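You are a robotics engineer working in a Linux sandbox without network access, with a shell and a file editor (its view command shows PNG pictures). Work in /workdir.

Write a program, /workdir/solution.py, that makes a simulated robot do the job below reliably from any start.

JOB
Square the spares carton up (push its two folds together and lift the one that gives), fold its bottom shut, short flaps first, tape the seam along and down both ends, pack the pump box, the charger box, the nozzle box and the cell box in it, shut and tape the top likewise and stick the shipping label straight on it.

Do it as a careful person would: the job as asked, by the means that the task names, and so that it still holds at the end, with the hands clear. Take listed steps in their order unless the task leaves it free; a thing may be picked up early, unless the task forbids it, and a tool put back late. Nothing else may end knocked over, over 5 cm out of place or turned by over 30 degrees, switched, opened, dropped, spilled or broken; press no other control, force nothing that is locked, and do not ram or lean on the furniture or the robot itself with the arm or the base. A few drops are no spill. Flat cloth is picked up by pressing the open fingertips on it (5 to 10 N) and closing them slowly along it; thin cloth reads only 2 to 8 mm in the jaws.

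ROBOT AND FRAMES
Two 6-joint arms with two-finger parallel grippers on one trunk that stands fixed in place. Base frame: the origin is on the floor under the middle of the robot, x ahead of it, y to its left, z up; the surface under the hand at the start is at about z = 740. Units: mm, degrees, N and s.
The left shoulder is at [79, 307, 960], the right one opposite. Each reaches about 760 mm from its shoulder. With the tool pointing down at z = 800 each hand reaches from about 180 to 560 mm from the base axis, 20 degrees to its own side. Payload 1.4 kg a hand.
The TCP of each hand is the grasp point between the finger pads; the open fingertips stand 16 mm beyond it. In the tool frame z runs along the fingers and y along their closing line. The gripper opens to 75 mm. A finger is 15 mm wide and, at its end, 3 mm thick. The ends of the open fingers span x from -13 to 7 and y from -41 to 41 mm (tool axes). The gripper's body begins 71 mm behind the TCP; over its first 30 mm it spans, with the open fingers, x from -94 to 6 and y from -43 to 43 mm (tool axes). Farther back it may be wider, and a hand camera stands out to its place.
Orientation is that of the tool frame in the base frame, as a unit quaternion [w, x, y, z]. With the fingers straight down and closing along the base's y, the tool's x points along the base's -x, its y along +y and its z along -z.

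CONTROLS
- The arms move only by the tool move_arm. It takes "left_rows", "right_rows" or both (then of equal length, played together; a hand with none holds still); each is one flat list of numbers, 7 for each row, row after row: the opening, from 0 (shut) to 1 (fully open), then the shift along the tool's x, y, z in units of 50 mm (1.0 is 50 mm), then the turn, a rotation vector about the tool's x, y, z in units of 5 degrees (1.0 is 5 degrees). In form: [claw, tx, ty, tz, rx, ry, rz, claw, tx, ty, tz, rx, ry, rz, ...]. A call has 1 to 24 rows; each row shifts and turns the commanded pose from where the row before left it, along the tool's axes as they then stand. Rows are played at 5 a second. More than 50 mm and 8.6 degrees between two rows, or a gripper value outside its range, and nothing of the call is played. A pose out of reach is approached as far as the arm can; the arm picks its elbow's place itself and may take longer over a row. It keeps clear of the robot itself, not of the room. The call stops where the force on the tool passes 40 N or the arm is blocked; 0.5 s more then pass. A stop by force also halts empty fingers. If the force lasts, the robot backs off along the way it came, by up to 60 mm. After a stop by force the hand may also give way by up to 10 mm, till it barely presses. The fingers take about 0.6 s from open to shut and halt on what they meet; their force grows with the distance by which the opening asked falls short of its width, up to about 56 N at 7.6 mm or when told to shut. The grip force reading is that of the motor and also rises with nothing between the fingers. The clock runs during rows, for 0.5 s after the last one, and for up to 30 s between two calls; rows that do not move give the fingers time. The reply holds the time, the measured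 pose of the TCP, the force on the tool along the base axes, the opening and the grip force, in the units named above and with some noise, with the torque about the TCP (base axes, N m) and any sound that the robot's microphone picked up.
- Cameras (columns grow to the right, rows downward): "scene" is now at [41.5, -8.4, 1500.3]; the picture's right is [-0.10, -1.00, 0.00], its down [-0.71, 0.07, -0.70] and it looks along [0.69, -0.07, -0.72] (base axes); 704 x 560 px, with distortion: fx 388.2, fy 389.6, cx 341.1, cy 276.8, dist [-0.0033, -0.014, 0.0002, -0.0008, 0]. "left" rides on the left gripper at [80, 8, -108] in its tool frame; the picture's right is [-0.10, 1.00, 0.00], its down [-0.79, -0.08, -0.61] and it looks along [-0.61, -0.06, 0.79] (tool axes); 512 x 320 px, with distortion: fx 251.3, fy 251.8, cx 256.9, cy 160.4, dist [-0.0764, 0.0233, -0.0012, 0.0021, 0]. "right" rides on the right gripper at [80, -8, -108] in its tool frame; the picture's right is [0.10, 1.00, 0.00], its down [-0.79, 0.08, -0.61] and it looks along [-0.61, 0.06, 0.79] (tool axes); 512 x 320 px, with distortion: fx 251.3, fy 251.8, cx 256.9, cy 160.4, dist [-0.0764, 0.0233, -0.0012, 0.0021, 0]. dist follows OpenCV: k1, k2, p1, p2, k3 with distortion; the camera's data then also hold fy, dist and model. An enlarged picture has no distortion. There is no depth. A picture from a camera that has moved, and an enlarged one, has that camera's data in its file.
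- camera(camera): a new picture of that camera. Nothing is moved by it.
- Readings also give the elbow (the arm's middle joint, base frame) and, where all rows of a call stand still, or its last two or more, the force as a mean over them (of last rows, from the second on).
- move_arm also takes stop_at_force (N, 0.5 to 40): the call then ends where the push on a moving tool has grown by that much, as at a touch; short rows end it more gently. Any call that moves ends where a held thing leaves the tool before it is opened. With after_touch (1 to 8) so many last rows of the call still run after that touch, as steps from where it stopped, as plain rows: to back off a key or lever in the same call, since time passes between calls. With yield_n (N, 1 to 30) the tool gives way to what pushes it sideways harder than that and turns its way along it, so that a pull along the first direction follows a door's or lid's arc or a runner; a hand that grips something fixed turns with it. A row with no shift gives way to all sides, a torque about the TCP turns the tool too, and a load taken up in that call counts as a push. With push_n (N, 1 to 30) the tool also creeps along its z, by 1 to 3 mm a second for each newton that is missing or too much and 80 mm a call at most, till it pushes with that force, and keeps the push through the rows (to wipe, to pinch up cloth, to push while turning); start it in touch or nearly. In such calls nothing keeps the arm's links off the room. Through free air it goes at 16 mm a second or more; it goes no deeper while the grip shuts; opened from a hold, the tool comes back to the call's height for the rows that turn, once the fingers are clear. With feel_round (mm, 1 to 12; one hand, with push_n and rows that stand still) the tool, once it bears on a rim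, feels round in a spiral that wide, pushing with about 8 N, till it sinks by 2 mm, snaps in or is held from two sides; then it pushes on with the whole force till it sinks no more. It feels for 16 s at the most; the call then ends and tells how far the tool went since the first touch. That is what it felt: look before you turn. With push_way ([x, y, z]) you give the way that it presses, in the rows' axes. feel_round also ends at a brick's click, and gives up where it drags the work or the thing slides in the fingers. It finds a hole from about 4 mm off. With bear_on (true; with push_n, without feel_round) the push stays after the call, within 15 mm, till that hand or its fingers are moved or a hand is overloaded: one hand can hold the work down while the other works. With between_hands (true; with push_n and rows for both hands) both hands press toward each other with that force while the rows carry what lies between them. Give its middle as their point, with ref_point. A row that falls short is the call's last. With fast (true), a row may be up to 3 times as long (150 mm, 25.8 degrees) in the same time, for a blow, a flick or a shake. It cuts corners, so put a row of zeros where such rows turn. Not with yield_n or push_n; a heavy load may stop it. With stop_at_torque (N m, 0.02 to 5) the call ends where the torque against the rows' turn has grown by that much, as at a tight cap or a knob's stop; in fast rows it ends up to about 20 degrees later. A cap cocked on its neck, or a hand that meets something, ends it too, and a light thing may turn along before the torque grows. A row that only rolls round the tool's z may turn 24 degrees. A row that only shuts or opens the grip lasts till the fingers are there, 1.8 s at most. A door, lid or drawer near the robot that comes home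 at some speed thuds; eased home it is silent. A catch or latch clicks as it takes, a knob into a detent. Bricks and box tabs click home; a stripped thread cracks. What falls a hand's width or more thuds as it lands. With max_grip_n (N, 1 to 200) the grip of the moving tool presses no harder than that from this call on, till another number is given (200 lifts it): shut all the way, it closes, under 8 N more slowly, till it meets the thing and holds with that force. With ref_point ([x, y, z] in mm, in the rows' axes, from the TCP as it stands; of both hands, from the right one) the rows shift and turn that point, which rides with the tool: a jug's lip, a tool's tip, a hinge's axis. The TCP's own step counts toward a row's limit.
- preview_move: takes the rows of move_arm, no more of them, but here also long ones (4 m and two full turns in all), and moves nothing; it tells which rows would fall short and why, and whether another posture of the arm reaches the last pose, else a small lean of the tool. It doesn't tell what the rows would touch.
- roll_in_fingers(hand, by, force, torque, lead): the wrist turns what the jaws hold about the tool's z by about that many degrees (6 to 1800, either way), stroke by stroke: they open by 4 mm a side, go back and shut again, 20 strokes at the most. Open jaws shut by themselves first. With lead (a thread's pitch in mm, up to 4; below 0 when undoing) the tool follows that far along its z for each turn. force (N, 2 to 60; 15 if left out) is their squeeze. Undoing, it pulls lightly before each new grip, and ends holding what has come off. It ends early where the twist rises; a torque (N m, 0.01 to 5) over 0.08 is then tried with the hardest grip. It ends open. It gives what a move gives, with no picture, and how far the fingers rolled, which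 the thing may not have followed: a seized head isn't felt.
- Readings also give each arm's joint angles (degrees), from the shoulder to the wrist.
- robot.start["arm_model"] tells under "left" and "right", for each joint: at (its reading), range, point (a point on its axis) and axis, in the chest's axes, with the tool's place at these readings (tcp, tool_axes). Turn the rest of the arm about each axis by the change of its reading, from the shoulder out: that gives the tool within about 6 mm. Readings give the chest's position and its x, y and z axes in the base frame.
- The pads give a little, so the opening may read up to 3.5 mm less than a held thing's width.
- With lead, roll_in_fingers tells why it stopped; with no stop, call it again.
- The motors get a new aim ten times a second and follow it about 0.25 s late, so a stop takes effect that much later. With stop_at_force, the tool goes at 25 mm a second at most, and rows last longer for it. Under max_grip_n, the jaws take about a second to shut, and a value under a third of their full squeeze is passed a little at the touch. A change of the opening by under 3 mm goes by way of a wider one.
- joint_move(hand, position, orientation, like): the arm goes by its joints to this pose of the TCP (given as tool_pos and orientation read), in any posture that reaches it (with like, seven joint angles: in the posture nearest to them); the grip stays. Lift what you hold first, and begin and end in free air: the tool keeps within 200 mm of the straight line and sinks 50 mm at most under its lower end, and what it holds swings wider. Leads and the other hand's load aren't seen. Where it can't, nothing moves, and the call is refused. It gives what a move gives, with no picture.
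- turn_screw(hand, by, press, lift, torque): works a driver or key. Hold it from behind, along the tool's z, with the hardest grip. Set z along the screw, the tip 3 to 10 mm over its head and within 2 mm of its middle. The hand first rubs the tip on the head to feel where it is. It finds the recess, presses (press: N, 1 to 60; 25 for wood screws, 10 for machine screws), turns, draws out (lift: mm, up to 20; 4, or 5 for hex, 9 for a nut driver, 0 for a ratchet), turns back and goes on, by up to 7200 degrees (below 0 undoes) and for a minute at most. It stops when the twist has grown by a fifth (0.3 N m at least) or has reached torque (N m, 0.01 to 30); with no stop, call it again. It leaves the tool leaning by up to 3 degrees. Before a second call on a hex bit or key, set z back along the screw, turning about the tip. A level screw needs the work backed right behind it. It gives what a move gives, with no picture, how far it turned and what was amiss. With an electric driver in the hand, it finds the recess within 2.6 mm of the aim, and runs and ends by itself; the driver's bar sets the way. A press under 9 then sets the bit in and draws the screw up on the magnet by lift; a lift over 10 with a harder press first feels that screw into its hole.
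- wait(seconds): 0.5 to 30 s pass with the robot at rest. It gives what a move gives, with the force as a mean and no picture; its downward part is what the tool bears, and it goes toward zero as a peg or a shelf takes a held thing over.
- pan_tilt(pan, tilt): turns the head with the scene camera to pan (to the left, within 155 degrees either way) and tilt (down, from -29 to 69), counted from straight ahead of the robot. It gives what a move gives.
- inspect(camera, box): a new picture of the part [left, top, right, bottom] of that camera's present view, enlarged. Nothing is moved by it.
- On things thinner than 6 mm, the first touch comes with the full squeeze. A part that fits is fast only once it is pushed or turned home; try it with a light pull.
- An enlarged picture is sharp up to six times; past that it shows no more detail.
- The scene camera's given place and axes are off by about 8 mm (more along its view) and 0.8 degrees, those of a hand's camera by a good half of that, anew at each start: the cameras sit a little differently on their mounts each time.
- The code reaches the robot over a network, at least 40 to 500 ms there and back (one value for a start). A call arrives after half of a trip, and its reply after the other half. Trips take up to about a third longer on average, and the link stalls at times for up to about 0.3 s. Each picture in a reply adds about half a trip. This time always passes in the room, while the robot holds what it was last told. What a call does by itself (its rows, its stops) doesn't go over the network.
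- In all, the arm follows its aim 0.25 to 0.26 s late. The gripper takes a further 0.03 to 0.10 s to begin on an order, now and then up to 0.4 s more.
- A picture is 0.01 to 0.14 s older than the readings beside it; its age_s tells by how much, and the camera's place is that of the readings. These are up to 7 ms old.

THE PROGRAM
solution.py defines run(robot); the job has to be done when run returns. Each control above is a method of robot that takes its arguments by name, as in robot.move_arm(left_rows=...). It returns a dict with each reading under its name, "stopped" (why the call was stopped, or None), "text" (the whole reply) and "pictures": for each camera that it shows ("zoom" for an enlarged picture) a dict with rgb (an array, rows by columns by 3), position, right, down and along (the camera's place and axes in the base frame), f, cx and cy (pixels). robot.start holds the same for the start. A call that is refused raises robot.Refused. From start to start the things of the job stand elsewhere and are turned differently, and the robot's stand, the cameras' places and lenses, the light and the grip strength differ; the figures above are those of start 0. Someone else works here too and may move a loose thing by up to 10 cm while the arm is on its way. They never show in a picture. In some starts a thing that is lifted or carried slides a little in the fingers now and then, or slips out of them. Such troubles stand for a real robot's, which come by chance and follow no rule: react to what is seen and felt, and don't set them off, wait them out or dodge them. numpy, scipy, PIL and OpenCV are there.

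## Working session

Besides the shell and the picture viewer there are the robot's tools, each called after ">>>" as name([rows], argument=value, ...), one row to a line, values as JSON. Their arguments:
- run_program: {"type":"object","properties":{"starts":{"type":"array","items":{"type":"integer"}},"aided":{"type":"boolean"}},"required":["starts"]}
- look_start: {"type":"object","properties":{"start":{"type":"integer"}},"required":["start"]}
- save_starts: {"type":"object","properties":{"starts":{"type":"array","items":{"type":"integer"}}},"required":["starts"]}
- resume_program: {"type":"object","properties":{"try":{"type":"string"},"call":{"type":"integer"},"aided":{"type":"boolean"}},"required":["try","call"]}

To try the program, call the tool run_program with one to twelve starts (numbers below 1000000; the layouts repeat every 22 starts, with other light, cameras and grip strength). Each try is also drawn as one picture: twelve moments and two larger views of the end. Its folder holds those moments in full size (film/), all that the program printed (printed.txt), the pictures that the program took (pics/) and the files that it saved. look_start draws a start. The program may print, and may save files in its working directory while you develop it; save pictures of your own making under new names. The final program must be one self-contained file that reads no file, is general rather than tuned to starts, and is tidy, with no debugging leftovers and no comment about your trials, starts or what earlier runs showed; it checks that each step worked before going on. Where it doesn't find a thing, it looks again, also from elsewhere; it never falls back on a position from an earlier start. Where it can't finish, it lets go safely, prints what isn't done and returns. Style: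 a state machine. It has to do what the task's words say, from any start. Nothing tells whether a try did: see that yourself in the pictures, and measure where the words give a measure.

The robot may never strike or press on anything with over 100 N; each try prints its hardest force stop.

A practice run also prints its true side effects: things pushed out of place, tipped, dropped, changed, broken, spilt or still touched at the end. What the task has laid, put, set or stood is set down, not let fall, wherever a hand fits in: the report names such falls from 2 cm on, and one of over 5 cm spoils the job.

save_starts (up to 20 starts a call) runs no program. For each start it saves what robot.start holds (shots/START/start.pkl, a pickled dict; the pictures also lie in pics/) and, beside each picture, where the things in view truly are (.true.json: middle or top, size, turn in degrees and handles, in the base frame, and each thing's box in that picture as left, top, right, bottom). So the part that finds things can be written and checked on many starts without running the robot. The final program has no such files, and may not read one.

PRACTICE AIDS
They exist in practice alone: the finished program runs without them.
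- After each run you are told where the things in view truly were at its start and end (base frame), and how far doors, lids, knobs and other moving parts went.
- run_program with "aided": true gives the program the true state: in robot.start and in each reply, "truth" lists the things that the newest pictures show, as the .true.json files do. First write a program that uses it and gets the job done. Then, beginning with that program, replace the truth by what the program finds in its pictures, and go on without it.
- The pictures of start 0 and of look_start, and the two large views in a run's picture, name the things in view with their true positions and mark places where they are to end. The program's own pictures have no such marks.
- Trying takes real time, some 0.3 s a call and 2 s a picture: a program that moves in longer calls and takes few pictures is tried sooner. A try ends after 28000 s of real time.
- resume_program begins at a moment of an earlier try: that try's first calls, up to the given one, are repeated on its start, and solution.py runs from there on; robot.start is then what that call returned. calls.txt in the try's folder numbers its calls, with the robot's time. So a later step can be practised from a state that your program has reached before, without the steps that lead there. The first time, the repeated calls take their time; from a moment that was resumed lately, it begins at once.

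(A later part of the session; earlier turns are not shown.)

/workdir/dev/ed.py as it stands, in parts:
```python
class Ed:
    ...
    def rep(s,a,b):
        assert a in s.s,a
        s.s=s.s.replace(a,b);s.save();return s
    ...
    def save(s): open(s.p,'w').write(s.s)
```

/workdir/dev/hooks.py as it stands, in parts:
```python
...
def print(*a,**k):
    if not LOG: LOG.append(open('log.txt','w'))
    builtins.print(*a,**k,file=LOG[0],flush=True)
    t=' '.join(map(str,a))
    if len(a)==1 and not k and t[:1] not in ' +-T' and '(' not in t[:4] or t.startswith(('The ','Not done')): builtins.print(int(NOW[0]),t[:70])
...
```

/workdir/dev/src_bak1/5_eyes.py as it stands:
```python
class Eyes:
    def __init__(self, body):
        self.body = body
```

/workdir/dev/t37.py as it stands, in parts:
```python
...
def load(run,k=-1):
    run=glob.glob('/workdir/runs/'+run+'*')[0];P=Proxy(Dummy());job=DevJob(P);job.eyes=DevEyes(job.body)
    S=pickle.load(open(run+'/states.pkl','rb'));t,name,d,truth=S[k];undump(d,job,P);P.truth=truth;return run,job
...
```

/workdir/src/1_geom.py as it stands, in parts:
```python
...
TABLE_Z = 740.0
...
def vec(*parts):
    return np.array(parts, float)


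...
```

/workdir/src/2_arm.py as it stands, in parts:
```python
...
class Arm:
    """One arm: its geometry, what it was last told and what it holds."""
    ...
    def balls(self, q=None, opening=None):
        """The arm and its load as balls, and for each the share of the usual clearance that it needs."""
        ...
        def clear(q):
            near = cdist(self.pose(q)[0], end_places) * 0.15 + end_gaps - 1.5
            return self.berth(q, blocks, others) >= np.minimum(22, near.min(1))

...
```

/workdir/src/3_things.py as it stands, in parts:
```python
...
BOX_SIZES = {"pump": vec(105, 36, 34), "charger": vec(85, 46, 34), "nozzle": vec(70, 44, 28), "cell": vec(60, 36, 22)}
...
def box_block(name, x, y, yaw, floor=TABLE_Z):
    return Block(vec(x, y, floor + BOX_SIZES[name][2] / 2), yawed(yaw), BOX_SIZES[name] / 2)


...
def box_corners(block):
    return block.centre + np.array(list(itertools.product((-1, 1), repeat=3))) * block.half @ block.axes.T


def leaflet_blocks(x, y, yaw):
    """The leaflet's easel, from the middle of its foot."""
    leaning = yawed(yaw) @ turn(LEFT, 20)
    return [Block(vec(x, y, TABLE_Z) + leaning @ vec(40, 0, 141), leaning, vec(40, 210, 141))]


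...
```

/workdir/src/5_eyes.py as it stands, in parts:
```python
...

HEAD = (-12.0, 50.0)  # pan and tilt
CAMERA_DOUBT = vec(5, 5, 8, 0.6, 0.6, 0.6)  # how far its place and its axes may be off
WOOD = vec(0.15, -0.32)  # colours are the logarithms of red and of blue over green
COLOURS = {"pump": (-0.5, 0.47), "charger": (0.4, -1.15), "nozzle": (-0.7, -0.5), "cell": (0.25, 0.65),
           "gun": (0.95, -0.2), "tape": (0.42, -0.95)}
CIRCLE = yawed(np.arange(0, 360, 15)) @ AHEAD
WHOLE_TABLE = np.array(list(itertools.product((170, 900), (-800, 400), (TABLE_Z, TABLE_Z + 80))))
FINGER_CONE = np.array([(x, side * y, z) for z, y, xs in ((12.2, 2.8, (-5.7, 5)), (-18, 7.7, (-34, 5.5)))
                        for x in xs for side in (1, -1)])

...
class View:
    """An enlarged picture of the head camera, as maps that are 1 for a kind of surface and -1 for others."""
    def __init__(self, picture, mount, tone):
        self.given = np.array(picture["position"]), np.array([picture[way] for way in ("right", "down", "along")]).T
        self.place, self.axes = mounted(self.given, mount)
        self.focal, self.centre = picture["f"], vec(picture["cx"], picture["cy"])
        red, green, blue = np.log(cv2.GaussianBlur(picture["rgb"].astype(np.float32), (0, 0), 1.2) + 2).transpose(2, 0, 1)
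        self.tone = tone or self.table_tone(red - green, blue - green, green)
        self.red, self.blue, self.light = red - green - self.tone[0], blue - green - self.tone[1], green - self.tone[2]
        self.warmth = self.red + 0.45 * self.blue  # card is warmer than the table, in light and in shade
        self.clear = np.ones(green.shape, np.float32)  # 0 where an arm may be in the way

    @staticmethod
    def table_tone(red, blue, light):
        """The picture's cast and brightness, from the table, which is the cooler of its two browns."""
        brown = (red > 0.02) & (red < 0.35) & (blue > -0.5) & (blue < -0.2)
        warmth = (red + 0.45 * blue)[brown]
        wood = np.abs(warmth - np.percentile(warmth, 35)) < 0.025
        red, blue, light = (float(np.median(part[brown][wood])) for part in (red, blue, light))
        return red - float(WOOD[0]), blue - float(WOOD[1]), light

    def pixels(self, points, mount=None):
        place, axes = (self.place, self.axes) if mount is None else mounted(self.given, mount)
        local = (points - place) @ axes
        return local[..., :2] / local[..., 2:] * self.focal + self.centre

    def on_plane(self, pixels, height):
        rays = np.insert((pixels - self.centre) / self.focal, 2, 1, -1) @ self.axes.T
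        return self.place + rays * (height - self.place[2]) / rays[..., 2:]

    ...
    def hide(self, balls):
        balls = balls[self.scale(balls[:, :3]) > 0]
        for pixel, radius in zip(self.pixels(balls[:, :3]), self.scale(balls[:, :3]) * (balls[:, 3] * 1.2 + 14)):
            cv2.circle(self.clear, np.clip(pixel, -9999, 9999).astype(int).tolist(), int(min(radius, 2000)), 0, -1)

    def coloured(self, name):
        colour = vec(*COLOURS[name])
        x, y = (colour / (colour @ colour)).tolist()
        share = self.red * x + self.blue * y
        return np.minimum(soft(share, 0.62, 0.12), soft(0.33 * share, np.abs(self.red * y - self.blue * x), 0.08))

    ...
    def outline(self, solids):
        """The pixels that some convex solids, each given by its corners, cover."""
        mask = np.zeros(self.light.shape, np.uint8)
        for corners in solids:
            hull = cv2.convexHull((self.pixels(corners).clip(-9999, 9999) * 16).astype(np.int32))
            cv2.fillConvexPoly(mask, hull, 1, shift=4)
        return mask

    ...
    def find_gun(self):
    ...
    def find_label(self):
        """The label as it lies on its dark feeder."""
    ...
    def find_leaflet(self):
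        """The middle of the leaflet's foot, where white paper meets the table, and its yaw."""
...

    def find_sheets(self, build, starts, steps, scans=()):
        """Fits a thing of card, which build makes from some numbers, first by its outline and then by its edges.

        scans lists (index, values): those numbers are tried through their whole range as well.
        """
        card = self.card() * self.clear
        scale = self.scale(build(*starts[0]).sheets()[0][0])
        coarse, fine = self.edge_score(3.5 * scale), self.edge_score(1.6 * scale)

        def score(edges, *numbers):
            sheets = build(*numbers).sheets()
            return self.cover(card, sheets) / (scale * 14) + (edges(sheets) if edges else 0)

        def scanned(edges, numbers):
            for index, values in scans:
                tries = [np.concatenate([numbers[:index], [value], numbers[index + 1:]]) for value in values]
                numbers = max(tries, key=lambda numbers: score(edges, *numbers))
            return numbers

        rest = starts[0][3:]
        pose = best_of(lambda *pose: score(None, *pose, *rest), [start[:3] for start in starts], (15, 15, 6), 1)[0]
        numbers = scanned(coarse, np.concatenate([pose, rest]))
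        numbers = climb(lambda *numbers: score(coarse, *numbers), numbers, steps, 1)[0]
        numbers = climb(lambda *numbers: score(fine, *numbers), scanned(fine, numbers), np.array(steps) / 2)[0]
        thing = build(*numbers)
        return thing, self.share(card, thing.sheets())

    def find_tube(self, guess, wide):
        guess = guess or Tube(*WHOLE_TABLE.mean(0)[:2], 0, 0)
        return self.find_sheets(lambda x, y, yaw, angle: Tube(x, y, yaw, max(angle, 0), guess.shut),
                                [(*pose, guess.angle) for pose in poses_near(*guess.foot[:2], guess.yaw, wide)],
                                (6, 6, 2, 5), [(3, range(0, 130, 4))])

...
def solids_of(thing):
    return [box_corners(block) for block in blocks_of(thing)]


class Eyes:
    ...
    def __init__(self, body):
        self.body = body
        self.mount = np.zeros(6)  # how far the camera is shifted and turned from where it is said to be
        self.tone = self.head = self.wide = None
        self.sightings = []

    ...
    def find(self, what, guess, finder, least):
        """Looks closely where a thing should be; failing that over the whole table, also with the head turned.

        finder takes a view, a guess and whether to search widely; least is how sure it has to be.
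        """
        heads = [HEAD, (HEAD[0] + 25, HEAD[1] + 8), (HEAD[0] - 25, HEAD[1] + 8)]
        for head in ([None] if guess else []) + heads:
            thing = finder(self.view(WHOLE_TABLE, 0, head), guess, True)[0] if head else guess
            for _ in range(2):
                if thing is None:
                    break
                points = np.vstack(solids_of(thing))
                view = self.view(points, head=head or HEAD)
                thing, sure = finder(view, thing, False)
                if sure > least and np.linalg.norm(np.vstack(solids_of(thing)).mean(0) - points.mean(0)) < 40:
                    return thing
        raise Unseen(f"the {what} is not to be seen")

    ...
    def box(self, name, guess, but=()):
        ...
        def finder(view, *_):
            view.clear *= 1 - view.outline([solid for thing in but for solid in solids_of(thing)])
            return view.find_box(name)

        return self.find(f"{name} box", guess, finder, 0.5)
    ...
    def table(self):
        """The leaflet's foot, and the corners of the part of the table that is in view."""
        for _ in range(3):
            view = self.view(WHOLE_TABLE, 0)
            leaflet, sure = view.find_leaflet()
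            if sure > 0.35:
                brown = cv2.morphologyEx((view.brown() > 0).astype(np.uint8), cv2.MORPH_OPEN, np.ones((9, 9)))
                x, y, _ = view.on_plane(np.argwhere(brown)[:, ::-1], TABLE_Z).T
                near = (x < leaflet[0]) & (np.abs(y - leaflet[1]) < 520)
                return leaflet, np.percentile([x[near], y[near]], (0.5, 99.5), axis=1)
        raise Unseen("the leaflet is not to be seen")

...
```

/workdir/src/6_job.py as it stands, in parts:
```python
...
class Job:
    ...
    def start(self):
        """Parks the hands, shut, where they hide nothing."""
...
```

View /tmp/m.png

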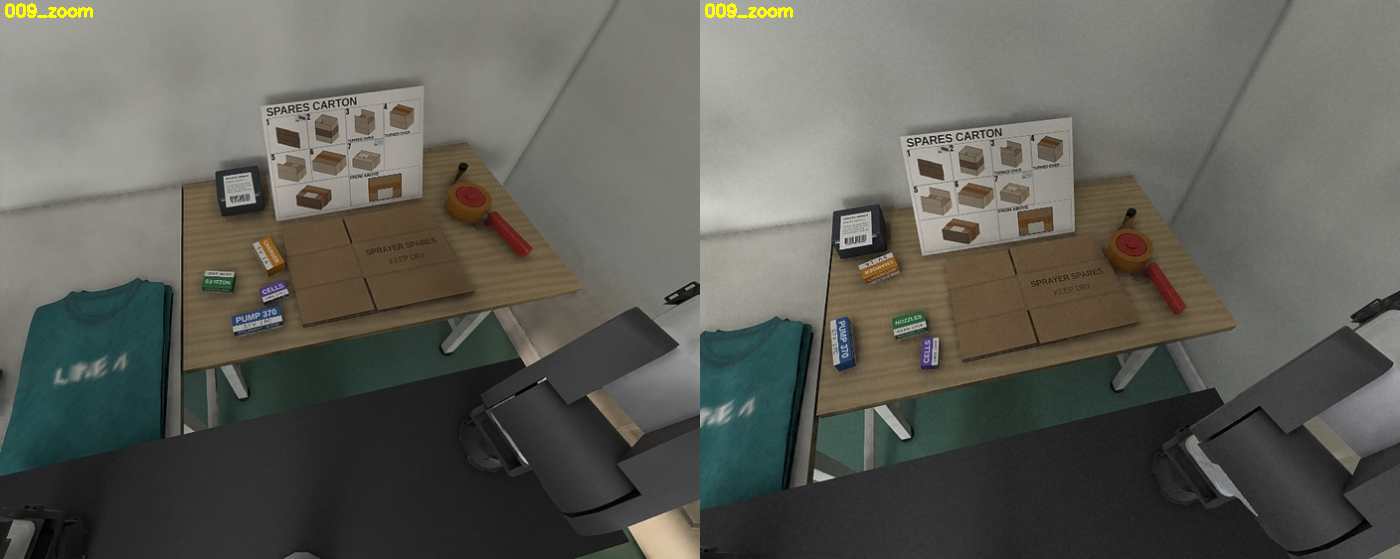

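>>> save_starts(starts=[100,101,102,103,104,105,106,107,108,109,110,111,112,113,114,115,116,117,118,119])

```text
shots/100: start.pkl, pics/000_scene.true.json, pics/000_right.true.json, pics/000_left.true.json
shots/101: start.pkl, pics/000_scene.true.json, pics/000_right.true.json, pics/000_left.true.json
shots/102: start.pkl, pics/000_scene.true.json, pics/000_right.true.json, pics/000_left.true.json
shots/103: start.pkl, pics/000_scene.true.json, pics/000_right.true.json, pics/000_left.true.json
shots/104: start.pkl, pics/000_scene.true.json, pics/000_right.true.json, pics/000_left.true.json
shots/105: start.pkl, pics/000_scene.true.json, pics/000_right.true.json, pics/000_left.true.json
shots/106: start.pkl, pics/000_scene.true.json, pics/000_right.true.json, pics/000_left.true.json
shots/107: start.pkl, pics/000_scene.true.json, pics/000_right.true.json, pics/000_left.true.json
shots/108: start.pkl, pics/000_scene.true.json, pics/000_right.true.json, pics/000_left.true.json
shots/109: start.pkl, pics/000_scene.true.json, pics/000_right.true.json, pics/000_left.true.json
shots/110: start.pkl, pics/000_scene.true.json, pics/000_right.true.json, pics/000_left.true.json
shots/111: start.pkl, pics/000_scene.true.json, pics/000_right.true.json, pics/000_left.true.json
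shots/112: start.pkl, pics/000_scene.true.json, pics/000_right.true.json, pics/000_left.true.json
shots/113: start.pkl, pics/000_scene.true.json, pics/000_right.true.json, pics/000_left.true.json
shots/114: start.pkl, pics/000_scene.true.json, pics/000_right.true.json, pics/000_left.true.json
shots/115: start.pkl, pics/000_scene.true.json, pics/000_right.true.json, pics/000_left.true.json
shots/116: start.pkl, pics/000_scene.true.json, pics/000_right.true.json, pics/000_left.true.json
shots/117: start.pkl, pics/000_scene.true.json, pics/000_right.true.json, pics/000_left.true.json
shots/118: start.pkl, pics/000_scene.true.json, pics/000_right.true.json, pics/000_left.true.json
shots/119: start.pkl, pics/000_scene.true.json, pics/000_right.true.json, pics/000_left.true.json
```

```bash
cd /workdir; cat /tmp/mock.out | tail -n +10; python3 - <<'E'
import json,pickle
d=pickle.load(open('shots/3/start.pkl','rb'));p=d['pictures']['scene'];print({k:(v if k!='rgb' else v.shape) for k,v in p.items()})
t=json.load(open('shots/3/pics/000_scene.true.json'));t=t['things'] if isinstance(t,dict) else t
for x in t: print(x['name'],end='; ')
print([x for x in t if x['name']=='pump box'])
E
cat runs/077_start2/log.txt | head -12 | cut -c1-220
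```

```text
8 [ 420. -270.] 386s 140calls 15cpu pop:0.8/3.0 square:0.6/0.2 carry:0.1/4.7
11 [ 420. -150.] 361s 131calls 3cpu square:0.7/0.0
10 [ 420. -150.] 397s 146calls 12cpu pop:0.4/6.3 <pop_open: gun> pop:0.4/2.0 square:0.7/0.1
12 [ 420. -150.] 378s 139calls 6cpu square:0.6/0.0
13 [ 420. -160.] 380s 140calls 16cpu pop:1.1/2.1 square:0.6/0.1
14 [ 420. -150.] 397s 146calls 15cpu pop:17.3/2.0 <pop_open: pump> pop:0.3/2.0 square:0.9/0.1
15 [ 420. -200.] 380s 140calls 6cpu pop:0.4/2.6 square:0.9/0.1
17 [ 334. -150.] 365s 132calls 3cpu pop:0.3/3.0 square:0.9/0.0
16 [ 420. -180.] 380s 141calls 6cpu pop:0.2/2.6 square:0.9/0.1
18 [ 394. -150.] 397s 143calls 6cpu <raise_walls: cell> square:0.7/0.0
19 [ 394. -200.] 385s 141calls 13cpu pop:1.1/3.0 square:0.6/0.2
20 [ 420. -220.] 382s 140calls 15cpu pop:0.6/3.0 square:0.6/0.1 carry:0.1/2.0
21 [ 454. -150.] 383s 140calls 17cpu square:0.8/0.1
{'position': array([  33.3,    1.6, 1488.5]), 'right': array([ 0.0211, -0.9998,  0.    ]), 'down': array([-0.8078, -0.017 , -0.5893]), 'along': array([ 0.5891,  0.0124, -0.8079]), 'f': 314.8, 'cx': 341.1, 'cy': 276.8, 'fy': 316.0, 'dist': array([-0.0033, -0.014 ,  0.0002, -0.0008,  0.    ]), 'model': 'radial', 'age_s': 0.077, 'rgb': (560, 704, 3)}
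spares carton; pump box; spares carton inside; charger box; nozzle box; cell box; shipping label; folded teal t-shirt; folded teal t-shirt; spares carton front bottom flap; spares carton left bottom flap; spares carton back bottom flap; spares carton left wall; spares carton back wall; spares carton left top flap; spares carton front top flap; [{'name': 'pump box', 'centre': [365.0, 12.0, 757.0], 'size': [105.0, 36.0, 34.0], 'yaw': -88.0, 'tilt': 0, 'foot_top_z': [740.0, 774.0], 'box': [319, 339, 362, 358]}]
== start 0
== survey 6
  table [ 646.  -303.     0.1] [-131.2 -764.2  643.2  158.3] shi(2 -17 -1)   see tube [ 476.7 -215.2] yaw -0.5 ang 2.4 err [  2 -15  -1   0] red[548 -625 11] survey: the pump box is not to be seen
== survey 21
  table [ 645.9 -301.7    0.2] [-131.  -764.3  643.2  158.8] shi(2 -17 -1)   see tube [ 476.9 -216.4] yaw -0.5 ang 2.6 err [  2 -16   0   1]
red[548 -626 11] pum(1 -14 0) cha(-6 -15 -1) noz(1 -15 -1) cel(1 -15 0)
== calibrate_in_air 43
++0.9+0.6+++++++++++++++++++++++++ cal 25 [-0.3 -4.4 -2.5 -0.4 -0.9 -0. ]
== survey 195
  table [ 645.7 -284.3    0.1] [-134.7 -742.2  643.   175.1] shi(2 -0 -0)   see tube [ 477.7 -202.2] yaw 0.3 ang 0.4 err [ 3 -2  0 -2]
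red[549 -606 11] pum(1 -0 0) cha(1 -1 -0) noz(1 -0 -0) cel(1 -0 0)
== calibrate_on_table 195
```

```bash
cd /workdir; export OMP_NUM_THREADS=1 OPENBLAS_NUM_THREADS=1; cat dev/ed.py; python3 - <<'E'
import sys;sys.path.insert(0,'dev')
from ed import Ed
e=Ed('src/5_eyes.py')
e.rep('''        self.tone = tone or self.table_tone(red - green, blue - green, green)
        self.red, self.blue, self.light = red - green - self.tone[0], blue - green - self.tone[1], green - self.tone[2]
        self.warmth = self.red + 0.45 * self.blue  # card is warmer than the table, in light and in shade
        self.clear = np.ones(green.shape, np.float32)  # 0 where an arm may be in the way
''','''        self.clear = np.ones(green.shape, np.float32)  # 0 where an arm may be in the way
        self.tone = tone or self.table_tone(red - green, blue - green, green)
        self.red, self.blue, self.light = red - green - self.tone[0], blue - green - self.tone[1], green - self.tone[2]
        self.warmth = self.red + 0.45 * self.blue  # card is warmer than the table, in light and in shade
''')
e.rep('''    @staticmethod
    def table_tone(red, blue, light):
        """The picture's cast and brightness, from the table, which is the cooler of its two browns."""
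        brown = (red > 0.02) & (red < 0.35) & (blue > -0.5) & (blue < -0.2)
''','''    def table_tone(self, red, blue, light):
        """The picture's cast and brightness, from the table, which is the cooler of the two browns in front."""
        front = (self.outline([IN_FRONT]) > 0) & (red - blue > 0.25)
        brown = np.hypot(red - np.median(red[front]), blue - np.median(blue[front])) < 0.11
        brown &= self.outline([WHOLE_TABLE]) > 0
''')
e.rep('''FINGER_CONE =''','''IN_FRONT = np.array(list(itertools.product((350, 530), (-500, 150), (TABLE_Z,))))
FINGER_CONE =''')
e.rep('''        self.clear = np.ones(green.shape, np.float32)  # 0 where an arm may be in the way
        self.tone''','''        self.clear = np.ones(green.shape, np.float32)  # 0 where an arm may be in the way
        self.tone''')
e.rep("mask = np.zeros(self.light.shape, np.uint8)","mask = np.zeros(self.clear.shape, np.uint8)")
e.rep('''    def find_sheets(self''','''    def find_table(self, x, y):
        """The corners of the part of the table that lies short of a point on it: how far brown reaches from there."""
        xs, ys = np.arange(x, x - 450, -2), y + np.arange(-600, 601, 2)
        grid = np.stack(np.broadcast_arrays(xs[:, None], ys, TABLE_Z), -1)
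        brown = cv2.remap(self.brown(), self.pixels(grid).astype(np.float32), None, cv2.INTER_LINEAR, borderValue=-1)
        near = np.cumsum(np.percentile(brown[:, 120:-120], 65, axis=1)).argmax()
        columns = np.percentile(brown[:near + 1], 75, axis=0)
        right, left = (300 + way * np.cumsum(columns[300::way]).argmax() for way in (-1, 1))
        return np.array([(xs[near], ys[right]), (x, ys[left])])

    def find_sheets(self''')
e.rep('''        for _ in range(3):
            view = self.view(WHOLE_TABLE, 0)
            leaflet, sure = view.find_leaflet()
            if sure > 0.35:
                brown = cv2.morphologyEx((view.brown() > 0).astype(np.uint8), cv2.MORPH_OPEN, np.ones((9, 9)))
                x, y, _ = view.on_plane(np.argwhere(brown)[:, ::-1], TABLE_Z).T
                near = (x < leaflet[0]) & (np.abs(y - leaflet[1]) < 520)
                return leaflet, np.percentile([x[near], y[near]], (0.5, 99.5), axis=1)
''','''        for head in HEADS:
            self.tone = None
            view = self.view(WHOLE_TABLE, 0, head)
            leaflet, sure = view.find_leaflet()
            if sure > 0.35:
                return leaflet, view.find_table(*leaflet[:2])
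''')
e.rep('''        heads = [HEAD, (HEAD[0] + 25, HEAD[1] + 8), (HEAD[0] - 25, HEAD[1] + 8)]
        for head in ([None] if guess else []) + heads:''','''        for head in ([None] if guess else []) + HEADS:''')
e.rep('''HEAD = (-12.0, 50.0)  # pan and tilt
''','''HEAD = (-12.0, 50.0)  # pan and tilt
HEADS = [HEAD, (13.0, 58.0), (-37.0, 58.0)]  # for looking again from elsewhere
''')
E
cat > dev/t52.py <<'E'
import sys,glob,pickle,json,os
exec(''.join(open(f).read() for f in sorted(glob.glob('/workdir/src/[0-9]*.py'))))
np.set_printoptions(precision=2,suppress=True,linewidth=200)
def shot(n):
    d=pickle.load(open(f'/workdir/shots/{n}/start.pkl','rb'));p=dict(d['pictures']['scene'])
    K=np.array([[p['f'],0,p['cx']],[0,p['fy'],p['cy']],[0,0,1]]);K2=K.copy();K2[1,1]=p['f']
    p['rgb']=cv2.undistort(p['rgb'],K,np.array(p['dist']),None,K2)
    t=json.load(open(f'/workdir/shots/{n}/pics/000_scene.true.json'));t=t['things'] if isinstance(t,dict) else t
    v=View(p,np.zeros(6),None)
    for a in('left','right'):
        A=Arm(a);A.read=np.delete(np.array(d[a+'_joint angles'],float),2);v.hide(A.balls()[0])
    return v,{x['name']:x for x in t},p
def runpic(f):
    from PIL import Image
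    p=json.load(open(f[:-4]+'.json'));p['rgb']=np.array(Image.open(f).convert('RGB'));return View(p,np.zeros(6),None),p
if __name__=='__main__':
  for n in sorted(os.listdir('/workdir/shots'),key=int):
    v,T,p=shot(n);out=[n,vec(*v.tone)]
    for k in BOX_SIZES:
        t=T.get(k+' box')
        if not t: out.append('-');continue
        b=box_block(k,*t['centre'][:2],t['yaw']);m=(v.outline([box_corners(b)])*v.clear)>0
        c=vec(*COLOURS[k]);sh=(v.red*c[0]+v.blue*c[1])/(c@c);s=m&(sh>0.5)
        out.append('%.2f %.2f (%.2f)'%(np.median(v.red[s]),np.median(v.blue[s]),(v.coloured(k)[m]>0).mean()) if s.sum()>30 else '-')
    print(*out,sep=' | ')
E
python3 dev/t52.py
```

```text
class Ed:
    def __init__(s,p): s.p='/workdir/'+p;s.s=open(s.p).read()
    def rep(s,a,b):
        assert a in s.s,a
        s.s=s.s.replace(a,b);s.save();return s
    def cut(s,a,b,new):
        i=s.s.index(a);j=s.s.index(b,i);s.s=s.s[:i]+new+s.s[j:];s.save();return s
    def save(s): open(s.p,'w').write(s.s)
0 | [-0.03  0.04  4.72] | -0.32 0.32 (0.10) | 0.32 -0.69 (0.15) | -0.49 -0.40 (0.25) | 0.17 0.41 (0.22)
1 | [ 0.03 -0.07  4.56] | -0.30 0.32 (0.12) | 0.38 -0.90 (0.24) | -0.49 -0.43 (0.34) | 0.18 0.43 (0.20)
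2 | [-0.01  0.02  4.5 ] | -0.26 0.30 (0.02) | 0.34 -0.76 (0.16) | -0.44 -0.36 (0.23) | 0.15 0.37 (0.06)
3 | [ 0.02 -0.01  4.89] | -0.27 0.29 (0.02) | 0.31 -0.73 (0.25) | -0.44 -0.36 (0.23) | 0.16 0.39 (0.10)
4 | [0.01 0.   4.5 ] | -0.29 0.31 (0.04) | 0.35 -0.71 (0.14) | -0.50 -0.43 (0.30) | 0.15 0.39 (0.11)
5 | [ 0.01 -0.03  4.7 ] | -0.31 0.32 (0.12) | 0.35 -0.81 (0.30) | -0.45 -0.44 (0.26) | -
6 | [ 0.04 -0.03  4.6 ] | -0.28 0.30 (0.06) | 0.31 -0.68 (0.15) | -0.44 -0.37 (0.22) | 0.14 0.37 (0.06)
7 | [ 0.   -0.03  4.8 ] | -0.26 0.31 (0.01) | 0.36 -0.80 (0.32) | -0.45 -0.43 (0.26) | 0.18 0.41 (0.15)
8 | [-0.02  0.07  4.75] | -0.31 0.32 (0.14) | 0.34 -0.72 (0.21) | -0.49 -0.44 (0.36) | 0.18 0.41 (0.23)
9 | [ 0.01 -0.05  4.53] | -0.31 0.34 (0.06) | 0.36 -0.75 (0.23) | -0.41 -0.37 (0.15) | 0.15 0.38 (0.07)
10 | [-0.01  0.02  4.41] | -0.30 0.31 (0.13) | 0.35 -0.76 (0.22) | -0.42 -0.38 (0.16) | 0.14 0.39 (0.08)
11 | [-0.02  0.01  4.66] | - | 0.36 -0.77 (0.24) | -0.39 -0.35 (0.08) | 0.15 0.37 (0.03)
12 | [ 0.05 -0.03  4.43] | -0.28 0.31 (0.02) | 0.38 -0.83 (0.34) | -0.48 -0.42 (0.26) | 0.14 0.36 (0.01)
13 | [0.01 0.   4.42] | -0.31 0.34 (0.07) | - | - | 0.18 0.43 (0.28)
14 | [ 0.04 -0.06  4.59] | -0.26 0.30 (0.01) | 0.34 -0.73 (0.22) | -0.42 -0.37 (0.20) | 0.14 0.41 (0.12)
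15 | [-0.01  0.04  4.64] | -0.27 0.29 (0.02) | - | -0.39 -0.33 (0.12) | 0.18 0.42 (0.32)
16 | [ 0.01 -0.07  4.35] | -0.28 0.30 (0.08) | - | -0.43 -0.38 (0.24) | -
17 | [-0.04  0.02  4.7 ] | -0.31 0.32 (0.04) | 0.37 -0.80 (0.35) | - | 0.19 0.43 (0.19)
18 | [ 0.02 -0.03  4.52] | -0.28 0.31 (0.09) | - | -0.43 -0.38 (0.28) | 0.15 0.37 (0.09)
19 | [0.02 0.03 4.49] | -0.28 0.31 (0.08) | 0.36 -0.76 (0.32) | -0.38 -0.37 (0.09) | 0.15 0.38 (0.07)
20 | [ 0.01 -0.    4.7 ] | -0.28 0.31 (0.02) | 0.35 -0.75 (0.24) | -0.41 -0.37 (0.17) | 0.14 0.35 (0.01)
21 | [ 0.12 -0.13  4.7 ] | - | 0.32 -0.71 (0.09) | -0.47 -0.43 (0.29) | 0.18 0.43 (0.21)
100 | [ 0.01 -0.06  4.41] | -0.26 0.30 (0.02) | 0.37 -0.80 (0.36) | -0.46 -0.40 (0.30) | 0.14 0.37 (0.05)
101 | [-0.   -0.02  4.8 ] | -0.31 0.33 (0.08) | 0.31 -0.62 (0.05) | -0.49 -0.44 (0.30) | 0.18 0.42 (0.21)
102 | [ 0.05 -0.09  4.73] | -0.29 0.30 (0.04) | 0.34 -0.80 (0.34) | -0.46 -0.41 (0.32) | -
103 | [ 0.06 -0.05  4.75] | -0.26 0.30 (0.02) | 0.35 -0.76 (0.26) | -0.40 -0.34 (0.13) | 0.18 0.41 (0.23)
104 | [-0.02  0.    4.79] | -0.30 0.31 (0.08) | 0.34 -0.79 (0.24) | -0.45 -0.38 (0.18) | 0.17 0.38 (0.13)
105 | [-0.04  0.03  4.59] | -0.25 0.28 (0.01) | 0.34 -0.73 (0.18) | -0.44 -0.37 (0.34) | 0.17 0.39 (0.11)
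106 | [-0.05  0.04  4.47] | -0.29 0.29 (0.08) | 0.35 -0.75 (0.22) | -0.45 -0.37 (0.27) | 0.15 0.36 (0.04)
107 | [ 0.05 -0.04  4.62] | -0.33 0.34 (0.19) | 0.37 -0.93 (0.49) | -0.46 -0.42 (0.25) | 0.16 0.41 (0.20)
108 | [-0.03  0.03  4.86] | -0.28 0.29 (0.01) | 0.34 -0.75 (0.14) | -0.43 -0.37 (0.24) | 0.17 0.38 (0.08)
109 | [-0.02  0.02  4.55] | - | 0.33 -0.67 (0.13) | -0.41 -0.37 (0.20) | 0.17 0.42 (0.17)
110 | [-0.04  0.06  4.69] | -0.29 0.32 (0.10) | 0.32 -0.66 (0.13) | -0.45 -0.43 (0.27) | 0.15 0.40 (0.12)
111 | [ 0.07 -0.07  4.68] | -0.28 0.32 (0.12) | 0.33 -0.78 (0.28) | - | 0.16 0.42 (0.23)
112 | [ 0.03 -0.08  4.56] | -0.25 0.29 (0.01) | 0.34 -0.74 (0.32) | -0.43 -0.38 (0.23) | 0.15 0.37 (0.06)
113 | [ 0.06 -0.09  4.36] | -0.26 0.30 (0.02) | 0.36 -0.80 (0.35) | -0.46 -0.39 (0.23) | 0.17 0.43 (0.20)
114 | [-0.04  0.02  4.31] | -0.28 0.31 (0.03) | 0.34 -0.69 (0.14) | -0.47 -0.40 (0.26) | 0.15 0.38 (0.11)
115 | [-0.04  0.06  4.58] | -0.33 0.33 (0.08) | 0.35 -0.73 (0.27) | -0.36 -0.35 (0.07) | 0.17 0.37 (0.11)
116 | [ 0.02 -0.05  4.67] | -0.30 0.33 (0.04) | 0.32 -0.67 (0.07) | -0.44 -0.37 (0.17) | 0.16 0.40 (0.05)
117 | [ 0.01 -0.06  4.93] | -0.27 0.32 (0.02) | 0.37 -0.82 (0.33) | -0.48 -0.42 (0.30) | 0.18 0.41 (0.21)
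118 | [-0.05  0.03  4.78] | -0.29 0.31 (0.10) | 0.31 -0.69 (0.18) | -0.49 -0.39 (0.27) | 0.17 0.41 (0.18)
119 | [ 0.03 -0.04  4.66] | -0.33 0.34 (0.09) | 0.36 -0.82 (0.34) | -0.42 -0.38 (0.18) | 0.15 0.37 (0.10)
```

```bash
cd /workdir; export OMP_NUM_THREADS=1 OPENBLAS_NUM_THREADS=1; python3 - <<'E'
import sys;sys.path.insert(0,'dev')
from ed import Ed
e=Ed('src/5_eyes.py')
e.rep('''WHOLE_TABLE = np.array(list(itertools.product((170, 900), (-800, 400), (TABLE_Z, TABLE_Z + 80))))
IN_FRONT = np.array(list(itertools.product((350, 530), (-500, 150), (TABLE_Z,))))
''','''WHOLE_TABLE, IN_FRONT = over_table((170, 900), (-800, 400), 80), over_table((350, 530), (-500, 150), 0)
# Where the head is turned and what is enlarged, in the search for a thing.
SEARCH = [(HEAD, WHOLE_TABLE)] + [(HEAD, over_table((170, 750), (y, y + 480), 80)) for y in (-80, -440, -800)] \\
    + [(head, WHOLE_TABLE) for head in HEADS[1:]]
''')
e.rep('''        for head in ([None] if guess else []) + HEADS:
            thing = finder(self.view(WHOLE_TABLE, 0, head), guess, True)[0] if head else guess
''','''        for head, region in ([(HEAD, None)] if guess else []) + SEARCH:
            thing = guess if region is None else finder(self.view(region, 0, head), guess, True)[0]
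''')
e.rep("view = self.view(points, head=head or HEAD)","view = self.view(points, head=head)")
e.rep('''"""Looks closely where a thing should be; failing that over the whole table, also with the head turned.''','''"""Looks closely where a thing should be; failing that all over the table, also with the head turned.''')
e.rep('''            view.clear *= 1 - view.outline([solid for thing in but for solid in solids_of(thing)])
''','''            view.clear *= 1 - view.outline([solid for thing in but for solid in solids_of(thing)])
            view.clear *= view.outline([over_table(*(self.table_top + ((-15, -15), (120, 15))).T, 40)])
''')
e.rep('''                return leaflet, view.find_table(*leaflet[:2])
''','''                self.table_top = view.find_table(*leaflet[:2])
                return leaflet, self.table_top
''')
e.rep("self.tone = self.head = self.wide = None","self.tone = self.head = self.wide = self.table_top = None")
e=Ed('src/3_things.py')
e.rep('''def leaflet_blocks''','''def over_table(xs, ys, height):
    """The corners of a space over the table."""
    return np.array(list(itertools.product(xs, ys, (TABLE_Z, TABLE_Z + height))))


def leaflet_blocks''')
E
cat > dev/t53.py <<'E'
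exec(open('/workdir/dev/t52.py').read().split("if __name__")[0])
np.set_printoptions(precision=0)
import re
for f in sorted(glob.glob('/workdir/runs/0[67]*/pics/00[89]_zoom.png'))[-14:]:
    v,p=runpic(f);l,s=v.find_leaflet();t=v.find_table(*l[:2]);print(f[14:28],vec(*l),'%.2f'%s,(t-l[:2]).ravel())
for n in sorted(os.listdir('/workdir/shots'),key=int)[18:]:
    v,T,p=shot(n);l,s=v.find_leaflet();t=v.find_table(*l[:2]);g,gs=v.find_gun();lb,ls=v.find_label();tb,ts=v.find_tube(None,True)
    print(n,vec(*l),'%.2f'%s,(t-l[:2]).ravel(),'gun %.2f'%gs,'label %.2f'%ls,lb and (lb.centre[:2]-T['shipping label']['centre'][:2] if 'shipping label' in T else '?'),'tube %.2f'%ts,tb.foot[:2]-T['spares carton']['centre'][:2],int(tb.angle))
E
python3 dev/t53.py
```

```text
063_start18/pi [ 584. -136.    1.] 0.60 [-344. -466.    0.  458.]
064_start18/pi [ 583. -139.    1.] 0.60 [-344. -464.    0.  460.]
065_start0/pic [ 634. -338.    0.] 0.53 [-346. -462.    0.  456.]
065_start18/pi [ 584. -136.    1.] 0.60 [-344. -466.    0.  458.]
065_start6/pic [ 657. -165.   -1.] 0.57 [-330. -464.    0.  450.]
065_start9/pic [ 688. -289.    0.] 0.58 [-354. -454.    0.  458.]
073_start0/pic [ 634. -338.    0.] 0.53 [-346. -462.    0.  456.]
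073_start10/pi [ 653. -155.    0.] 0.59 [-356. -484.    0.  446.]
073_start2/pic [ 646. -303.    0.] 0.60 [-352. -468.    0.  466.]
073_start6/pic [ 657. -165.   -1.] 0.57 [-330. -464.    0.  450.]
077_start10/pi [ 652. -156.   -0.] 0.58 [-356. -484.    0.  448.]
077_start2/pic [ 646. -303.    0.] 0.60 [-352. -466.    0.  466.]
077_start21/pi [ 716. -196.    1.] 0.54 [-352. -464.    0.  458.]
077_start6/pic [ 657. -165.   -1.] 0.57 [-330. -464.    0.  448.]
18 [ 570. -135.   -5.] 0.74 [-330. -360.    0.  458.] gun -1.00 label 0.99 [-9. -4.] tube 0.92 [-5. -3.] 0
19 [ 809. -175.   -9.] 0.72 [-448. -396.    0.  322.] gun -1.00 label 0.67 [-16.  11.] tube 0.79 [-5. 11.] 0
20 [847.  22.   5.] 0.86 [-448. -470.    0.  142.] gun -1.00 label 1.00 [ -2. -14.] tube 0.91 [  4. -14.] 0
21 [ 719. -187.    1.] 0.58 [-354. -464.    0.  458.] gun -1.00 label 0.98 [-623. -520.] tube 0.92 [26. -4.] 0
100 [ 644. -131.   -3.] 0.52 [-350. -482.    0.  470.] gun -1.00 label 1.00 [13.  8.] tube 0.81 [ 4. -2.] 1
101 [ 755. -106.    3.] 0.64 [-448. -452.    0.  330.] gun -1.00 label 1.00 [10. -5.] tube 0.94 [ 8. -4.] 0
102 [ 754. -102.    7.] 0.64 [-448. -572.    0.  326.] gun -1.00 label 0.88 [ 1. -0.] tube 0.89 [ 1. -3.] 0
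103 [ 751. -149.   -2.] 0.59 [-448. -524.    0.  334.] gun -1.00 label 0.87 [-592. -480.] tube 0.95 [2. 3.] 0Traceback (most recent call last):
  File "/workdir/dev/t53.py", line 8, in <module>
    print(n,vec(*l),'%.2f'%s,(t-l[:2]).ravel(),'gun %.2f'%gs,'label %.2f'%ls,lb and (lb.centre[:2]-T['shipping label']['centre'][:2] if 'shipping label' in T else '?'),'tube %.2f'%ts,tb.foot[:2]-T['spares carton']['centre'][:2],int(tb.angle))
                                                                                                                                                                                                   ~^^^^^^^^^^^^^^^^^
KeyError: 'spares carton'
```

```bash
cd /workdir; grep -n -v "^    " runs/077_start10/log.txt | sed -n '/fetch_gun/,$p' | cut -c1-190 | head -90
```

```text
172:== fetch_gun 1031
173:red[525 -505 39]     grip gun 21.8 r[ 0.6  0.7 -0.6] [383.0, -214.0, 876.0] y-50 t90 fbf=50.6 rbf=90.4
174:== tape 1047
175:  see carton [ 442.3 -152.4] yaw 39.1 l 91 r 94 f 47 n 49 err [-7  6 -1  1  3  0 -1]
176:  plan tape l 0.04 (-49,54)-(-49,54)
177:  plan anchor l 0.82 (-95,27)-(-95,27)
178:  plan  l 0.04 (-49,54)-(-49,54)
179:  see carton [ 439.9 -153.4] yaw 39.9 l 91 r 94 f 90 n 90 err [-8  6  0  1  3  0  0]
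180:  gun true-model [-0.1 -3.1  4.4] {'yaw': 130.0, 'tilt': 90, 'handles': [[629.0, -381.0, 1080.0]]} model 130.26263599005136 89.8733698054718
191:  plan  l 0.82 (-95,27)-(-95,27)
210:== put_gun_down 1159
212:== check_tape 1195
213:  see carton [ 441.  -154.7] yaw 39.3 l 91 r 94 f 96 n 92 err [-6  5 -1  1  3  6  1]
214:  tape [ 1.   1.   1.   1.  -0.1]
215:the seam is not taped all along
216:== fold_long 1195
217:  see carton [ 440.8 -154.6] yaw 39.3 l 91 r 94 f 91 n 91 err [-7  5 -1  1  3  0  1]
218:== fetch_gun 1195
219:red[521 -511 40]     grip gun 21.8 r[ 0.   0.7 -0.3] [381.0, -215.0, 876.0] y-50 t90 fbf=90.1 rbf=90.4
220:== tape 1215
221:  see carton [ 440.7 -154.2] yaw 39.3 l 91 r 94 f 91 n 96 err [-7  5 -1  1  3  0  6]
222:  plan tape l 0.04 (-49,54)-(-49,54)
223:  plan anchor l 0.80 (-100,33)-(-100,33)
224:  plan  l 0.04 (-49,54)-(-49,54)
225:  see carton [ 441.1 -153. ] yaw 39.2 l 91 r 94 f 90 n 90 err [-8  5  0  1  3  0  0]
226:  gun true-model [ 1.4 -3.5  3.9] {'yaw': 124.0, 'tilt': 92, 'handles': [[626.0, -384.0, 1082.0]]} model 129.41000890454683 89.95875264070716
237:  plan  l 0.80 (-100,33)-(-100,33)
256:== put_gun_down 1326
258:== check_tape 1362
259:  see carton [ 442.6 -153.7] yaw 39.2 l 91 r 94 f 90 n 96 err [-7  6  0  1  4  0  6]
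260:  tape [1. 1. 1. 1. 1.]
261:== lay_down 1362
262:  see carton [ 442. -153.] yaw 38.8 l 90 r 90 f 90 n 90 err [-7  6  0  0  0  0  0]
263:  plan swivel l 0.04 (-50,19)-(-61,18) r 0.13 (74,29)-(74,29)
268:== lay_down 1402
269:  see carton [ 419.8 -141.3] yaw -6.5 l 90 r 90 f 90 n 90 err [-5  7  0  0  0  0  0]
270:  plan swivel l 0.02 (-82,16)-(-82,16) r 0.02 (75,29)-(75,29)
275:== lay_down 1436
276:  see carton [ 417.9 -151.7] yaw 4.8 l 90 r 90 f 90 n 90 err [-5  7  0  0  0  0  0]
277:  plan carry l 0.07 (-81,6)-(-94,3) r 0.26 (75,15)-(81,20)
288:== square 1490
289:  see tube [ 415.3 -149.3] yaw 0.6 ang 87.8 err [-5 11  0 -2]
290:== stand 1490
291:  see tube [ 415.3 -149.5] yaw 0.7 ang 87.9 err [-5 10  0 -2]
292:  plan carry l 0.32 (-77,11)-(-105,16) r 0.20 (78,18)-(81,20)
303:== pack 1544
304:  see carton [ 412.1 -152.8] yaw 1.2 l 0 r 0 f 0 n 0 err [-6  6  0  0  0  0 -1]
305:pum(-5 4 -0)   plan ferry l 0.84 (0,89)-(0,89)
308:== pack 1576
309:  see carton [ 412.1 -152.7] yaw 1.4 l 0 r 0 f 0 n 0 err [-6  6  0  0  0  0 -1]
310:pum(-5 4 -1)     grip pump 34.8 tcp [345.  139.7 765.6] box-in-tool [-7.2  5.1  8.6] dyaw -2.1 tilt 0 F [-0.6 -0.7  1.6] 
311:  plan in r 1.21 (22,77)-(-154,89)
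312:pack: something is in the way inside the carton
313:== pack 1634
314:pack: the carton is not to be seen
315:== pack 1650
316:pack: the carton is not to be seen
317:== pack 1673
318:pack: the carton is not to be seen
319:== pack 1696
320:pack: the carton is not to be seen
321:== pack 1719
322:pack: the carton is not to be seen
323:HALT
```

```bash
cd /workdir; export OMP_NUM_THREADS=1 OPENBLAS_NUM_THREADS=1; sed -n 181,211p runs/077_start10/log.txt | cut -c1-130; ls runs/077_start10/see_* | tail -12 | tr '\n' ' '; python3 - <<'E'
import pickle,glob
from PIL import Image
import numpy as np
fs=sorted(glob.glob('/workdir/runs/077_start10/see_*.pkl'))
pick=[min(fs,key=lambda f:abs(float(f.split('_')[-1][:-4])-t)) for t in (1195,1362)]
ims=[pickle.load(open(f,'rb'))[5]['rgb'] for f in pick]
Image.fromarray(np.hstack(ims)).save('/tmp/m.png');print(pick)
E
```

```text
    roll [  -0.8 -159.7  -51.5] t -25 F [0.6 0.1 0.4] d [-0.1 -3.1  4.4]  [381.0, -215.0, 876.0] y-5
    roll [   0.6 -140.   -46.2] t -24 F [ 1.2  6.2 -1.2] d [-1.5 -7.   4.3] rip [381.0, -215.0, 876.0] y-5
    roll [  -0.1 -138.2  -29.7] t -24 F [0.4 5.8 0.1] d [-1.6 -6.8  4.2]  [380.0, -214.0, 878.0] y-5
    roll [   1.  -132.     0.7] t -25 F [ 0.6  5.6 -1. ] d [-2.1 -7.4  3.8] rip [381.0, -215.0, 876.0] y-5
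    roll [ -7.  -93.1  19.9] t -32 F [1.2 0.2 0.2] d [ 1.1 -2.5  5. ] rip [381.0, -215.0, 876.0] y-5
    roll [  -1.3 -114.6   23. ] t -22 F [ 0.1  0.1 -0.2] d [-1.6 -3.6  5.1] rip [381.0, -215.0, 876.0] y-5
    roll [   1.7 -116.    20.3] t -9 F [0.1 0.1 0.1] d [-1.4 -1.7  3.4] rip [381.0, -215.0, 876.0] y-5
    roll [  -7.3 -105.1    5.3] t -1 F [ 0.8  0.1 -7.1] d [-1.7 -1.3  4.5] riprip [381.0, -215.0, 876.0] y-5
    roll [ -5.2 -72.4   4.9] t -1 F [-0.4  0.9 -6.5] d [-1.6 -1.4  5.1] ripriprip [381.0, -215.0, 876.0] y-5
    roll [ -4.3 -42.9   5. ] t -1 F [-1.   0.8 -6.2] d [-1.8 -1.2  5. ] ripripriprip [381.0, -215.0, 876.0] y-5
  plan  l 0.82 (-95,27)-(-95,27)
    anchor 0 l[ -0.8   0.7 -16.3] r[-0.6 -0.  -6.4] [379.0, -217.0, 876.0] y-50 t90 bbf=90.3 fbf=90.2 lbf=90.4 lw=91.6 rbf=90.4
    roll [-4.6 -7.8  5.7] t -1 F [-0.8  0.7 -6.5] d [-1.5 -1.5  4.3] ripripripriprip [379.0, -216.0, 876.0] y-5
    roll [-3.7 27.7  6. ] t 4 F [-1.1  0.7 -6.4] d [-1.5 -1.8  4.8] ripripripripriprip [379.0, -216.0, 876.0] y-5
    roll [-1.1 63.3  7.8] t 14 F [-1.   0.8 -6.7] d [-2.2 -2.5  3.1] ripripripripripriprip [379.0, -216.0, 876.0] y-5
    roll [ 2.9 97.8 10.6] t 29 F [-0.3  0.5 -6.8] d [-2.3 -2.8  1.5] ripripripripripripriprip, rip [380.0, -216.0, 876.0] y-5
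    roll [ -8.7 136.3 -25.9] t 41 F [-1.3  0.8  0.2] d [-0.4 -0.9 -0.8] ripripripripripripriprip, rip [380.0, -215.0, 876.0] y-5
    roll [  1.3 150.8  -8.7] t 46 F [-0.2  0.3  0.4] d [-0.3 -0.5 -1.2] ripripripripripripriprip, rip [380.0, -215.0, 876.0] y-5
    roll [ -0.1 146.9  -7.5] t 52 F [ 0.4 -0.   0.1] d [ 0.3 -1.5 -1.7] ripripripripripripriprip, rip [380.0, -215.0, 876.0] y-5
    roll [  1.  145.1 -12.4] t 53 F [ 0.1 -0.   0.1] d [ 1.  -2.1 -0.7] ripripripripripripriprip, rip [380.0, -215.0, 876.0] y-5
    roll [ -8.5 123.   -9.8] t 56 F [ 0.5 -3.9 -0.7] d [ 0.9  2.2 -2. ] ripripripripripripriprip, ripr [380.0, -215.0, 876.0] y-5
    roll [ -7.2 123.7 -27.3] t 55 F [ 0.  -3.8 -1.1] d [ 1.   1.6 -1.1] ripripripripripripriprip, ripr [380.0, -215.0, 876.0] y-5
    roll [ -7.3 123.5 -45.8] t 55 F [-0.1 -3.7 -1. ] d [ 1.2  1.8 -0.6] ripripripripripripriprip, ripr [380.0, -215.0, 876.0] y-5
    roll [ -4.8 123.3 -46.5] t 48 F [-1.1 -2.   0. ] d [ 0.5  1.6 -1.7] ripripripripripripriprip, ripr [380.0, -215.0, 876.0] y-5
    roll [ -2.5 125.7 -46.8] t 38 F [-1.4 -1.   0.4] d [-0.5  1.3 -0.7] ripripripripripripriprip, ripr [381.0, -215.0, 876.0] y-5
    roll [  2.4 130.3 -45.1] t 27 F [-1.5 -0.3  0.7] d [-1.   1.5 -0.5] ripripripripripripriprip, ripr [381.0, -215.0, 876.0] y-5
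    roll [  3.3 150.  -40.8] t 30 F [-0.9  0.4  0.3] d [-1.3  0.1 -0.6] ripripripripripripriprip, ripr [381.0, -215.0, 876.0] y-5
    roll [  4.2 169.2   3.1] t 30 F [-2.   1.   0.7] d [-1.3 -0.9 -0.3] ripripripripripripriprip, ripr [381.0, -215.0, 876.0] y-5
    roll [  5.2 159.6  61.3] t 21 F [-1.9  0.9  1.3] d [-2.9  1.3 -0.1] ripripripripripripriprip, ripr [381.0, -215.0, 876.0] y-5
== put_gun_down 1159
    load gun r[ 0.4  0.4 -1.3] [381.0, -215.0, 876.0] y-50 t90 fbf=90.1 rbf=90.4
runs/077_start10/see_1031.4.pkl runs/077_start10/see_1047.8.pkl runs/077_start10/see_1069.2.pkl runs/077_start10/see_1195.1.pkl runs/077_start10/see_1215.6.pkl runs/077_start10/see_1236.7.pkl runs/077_start10/see_1362.5.pkl runs/077_start10/see_1402.0.pkl runs/077_start10/see_1436.9.pkl runs/077_start10/see_1490.3.pkl runs/077_start10/see_1544.9.pkl runs/077_start10/see_1576.4.pkl ['/workdir/runs/077_start10/see_1195.1.pkl', '/workdir/runs/077_start10/see_1362.5.pkl']
```

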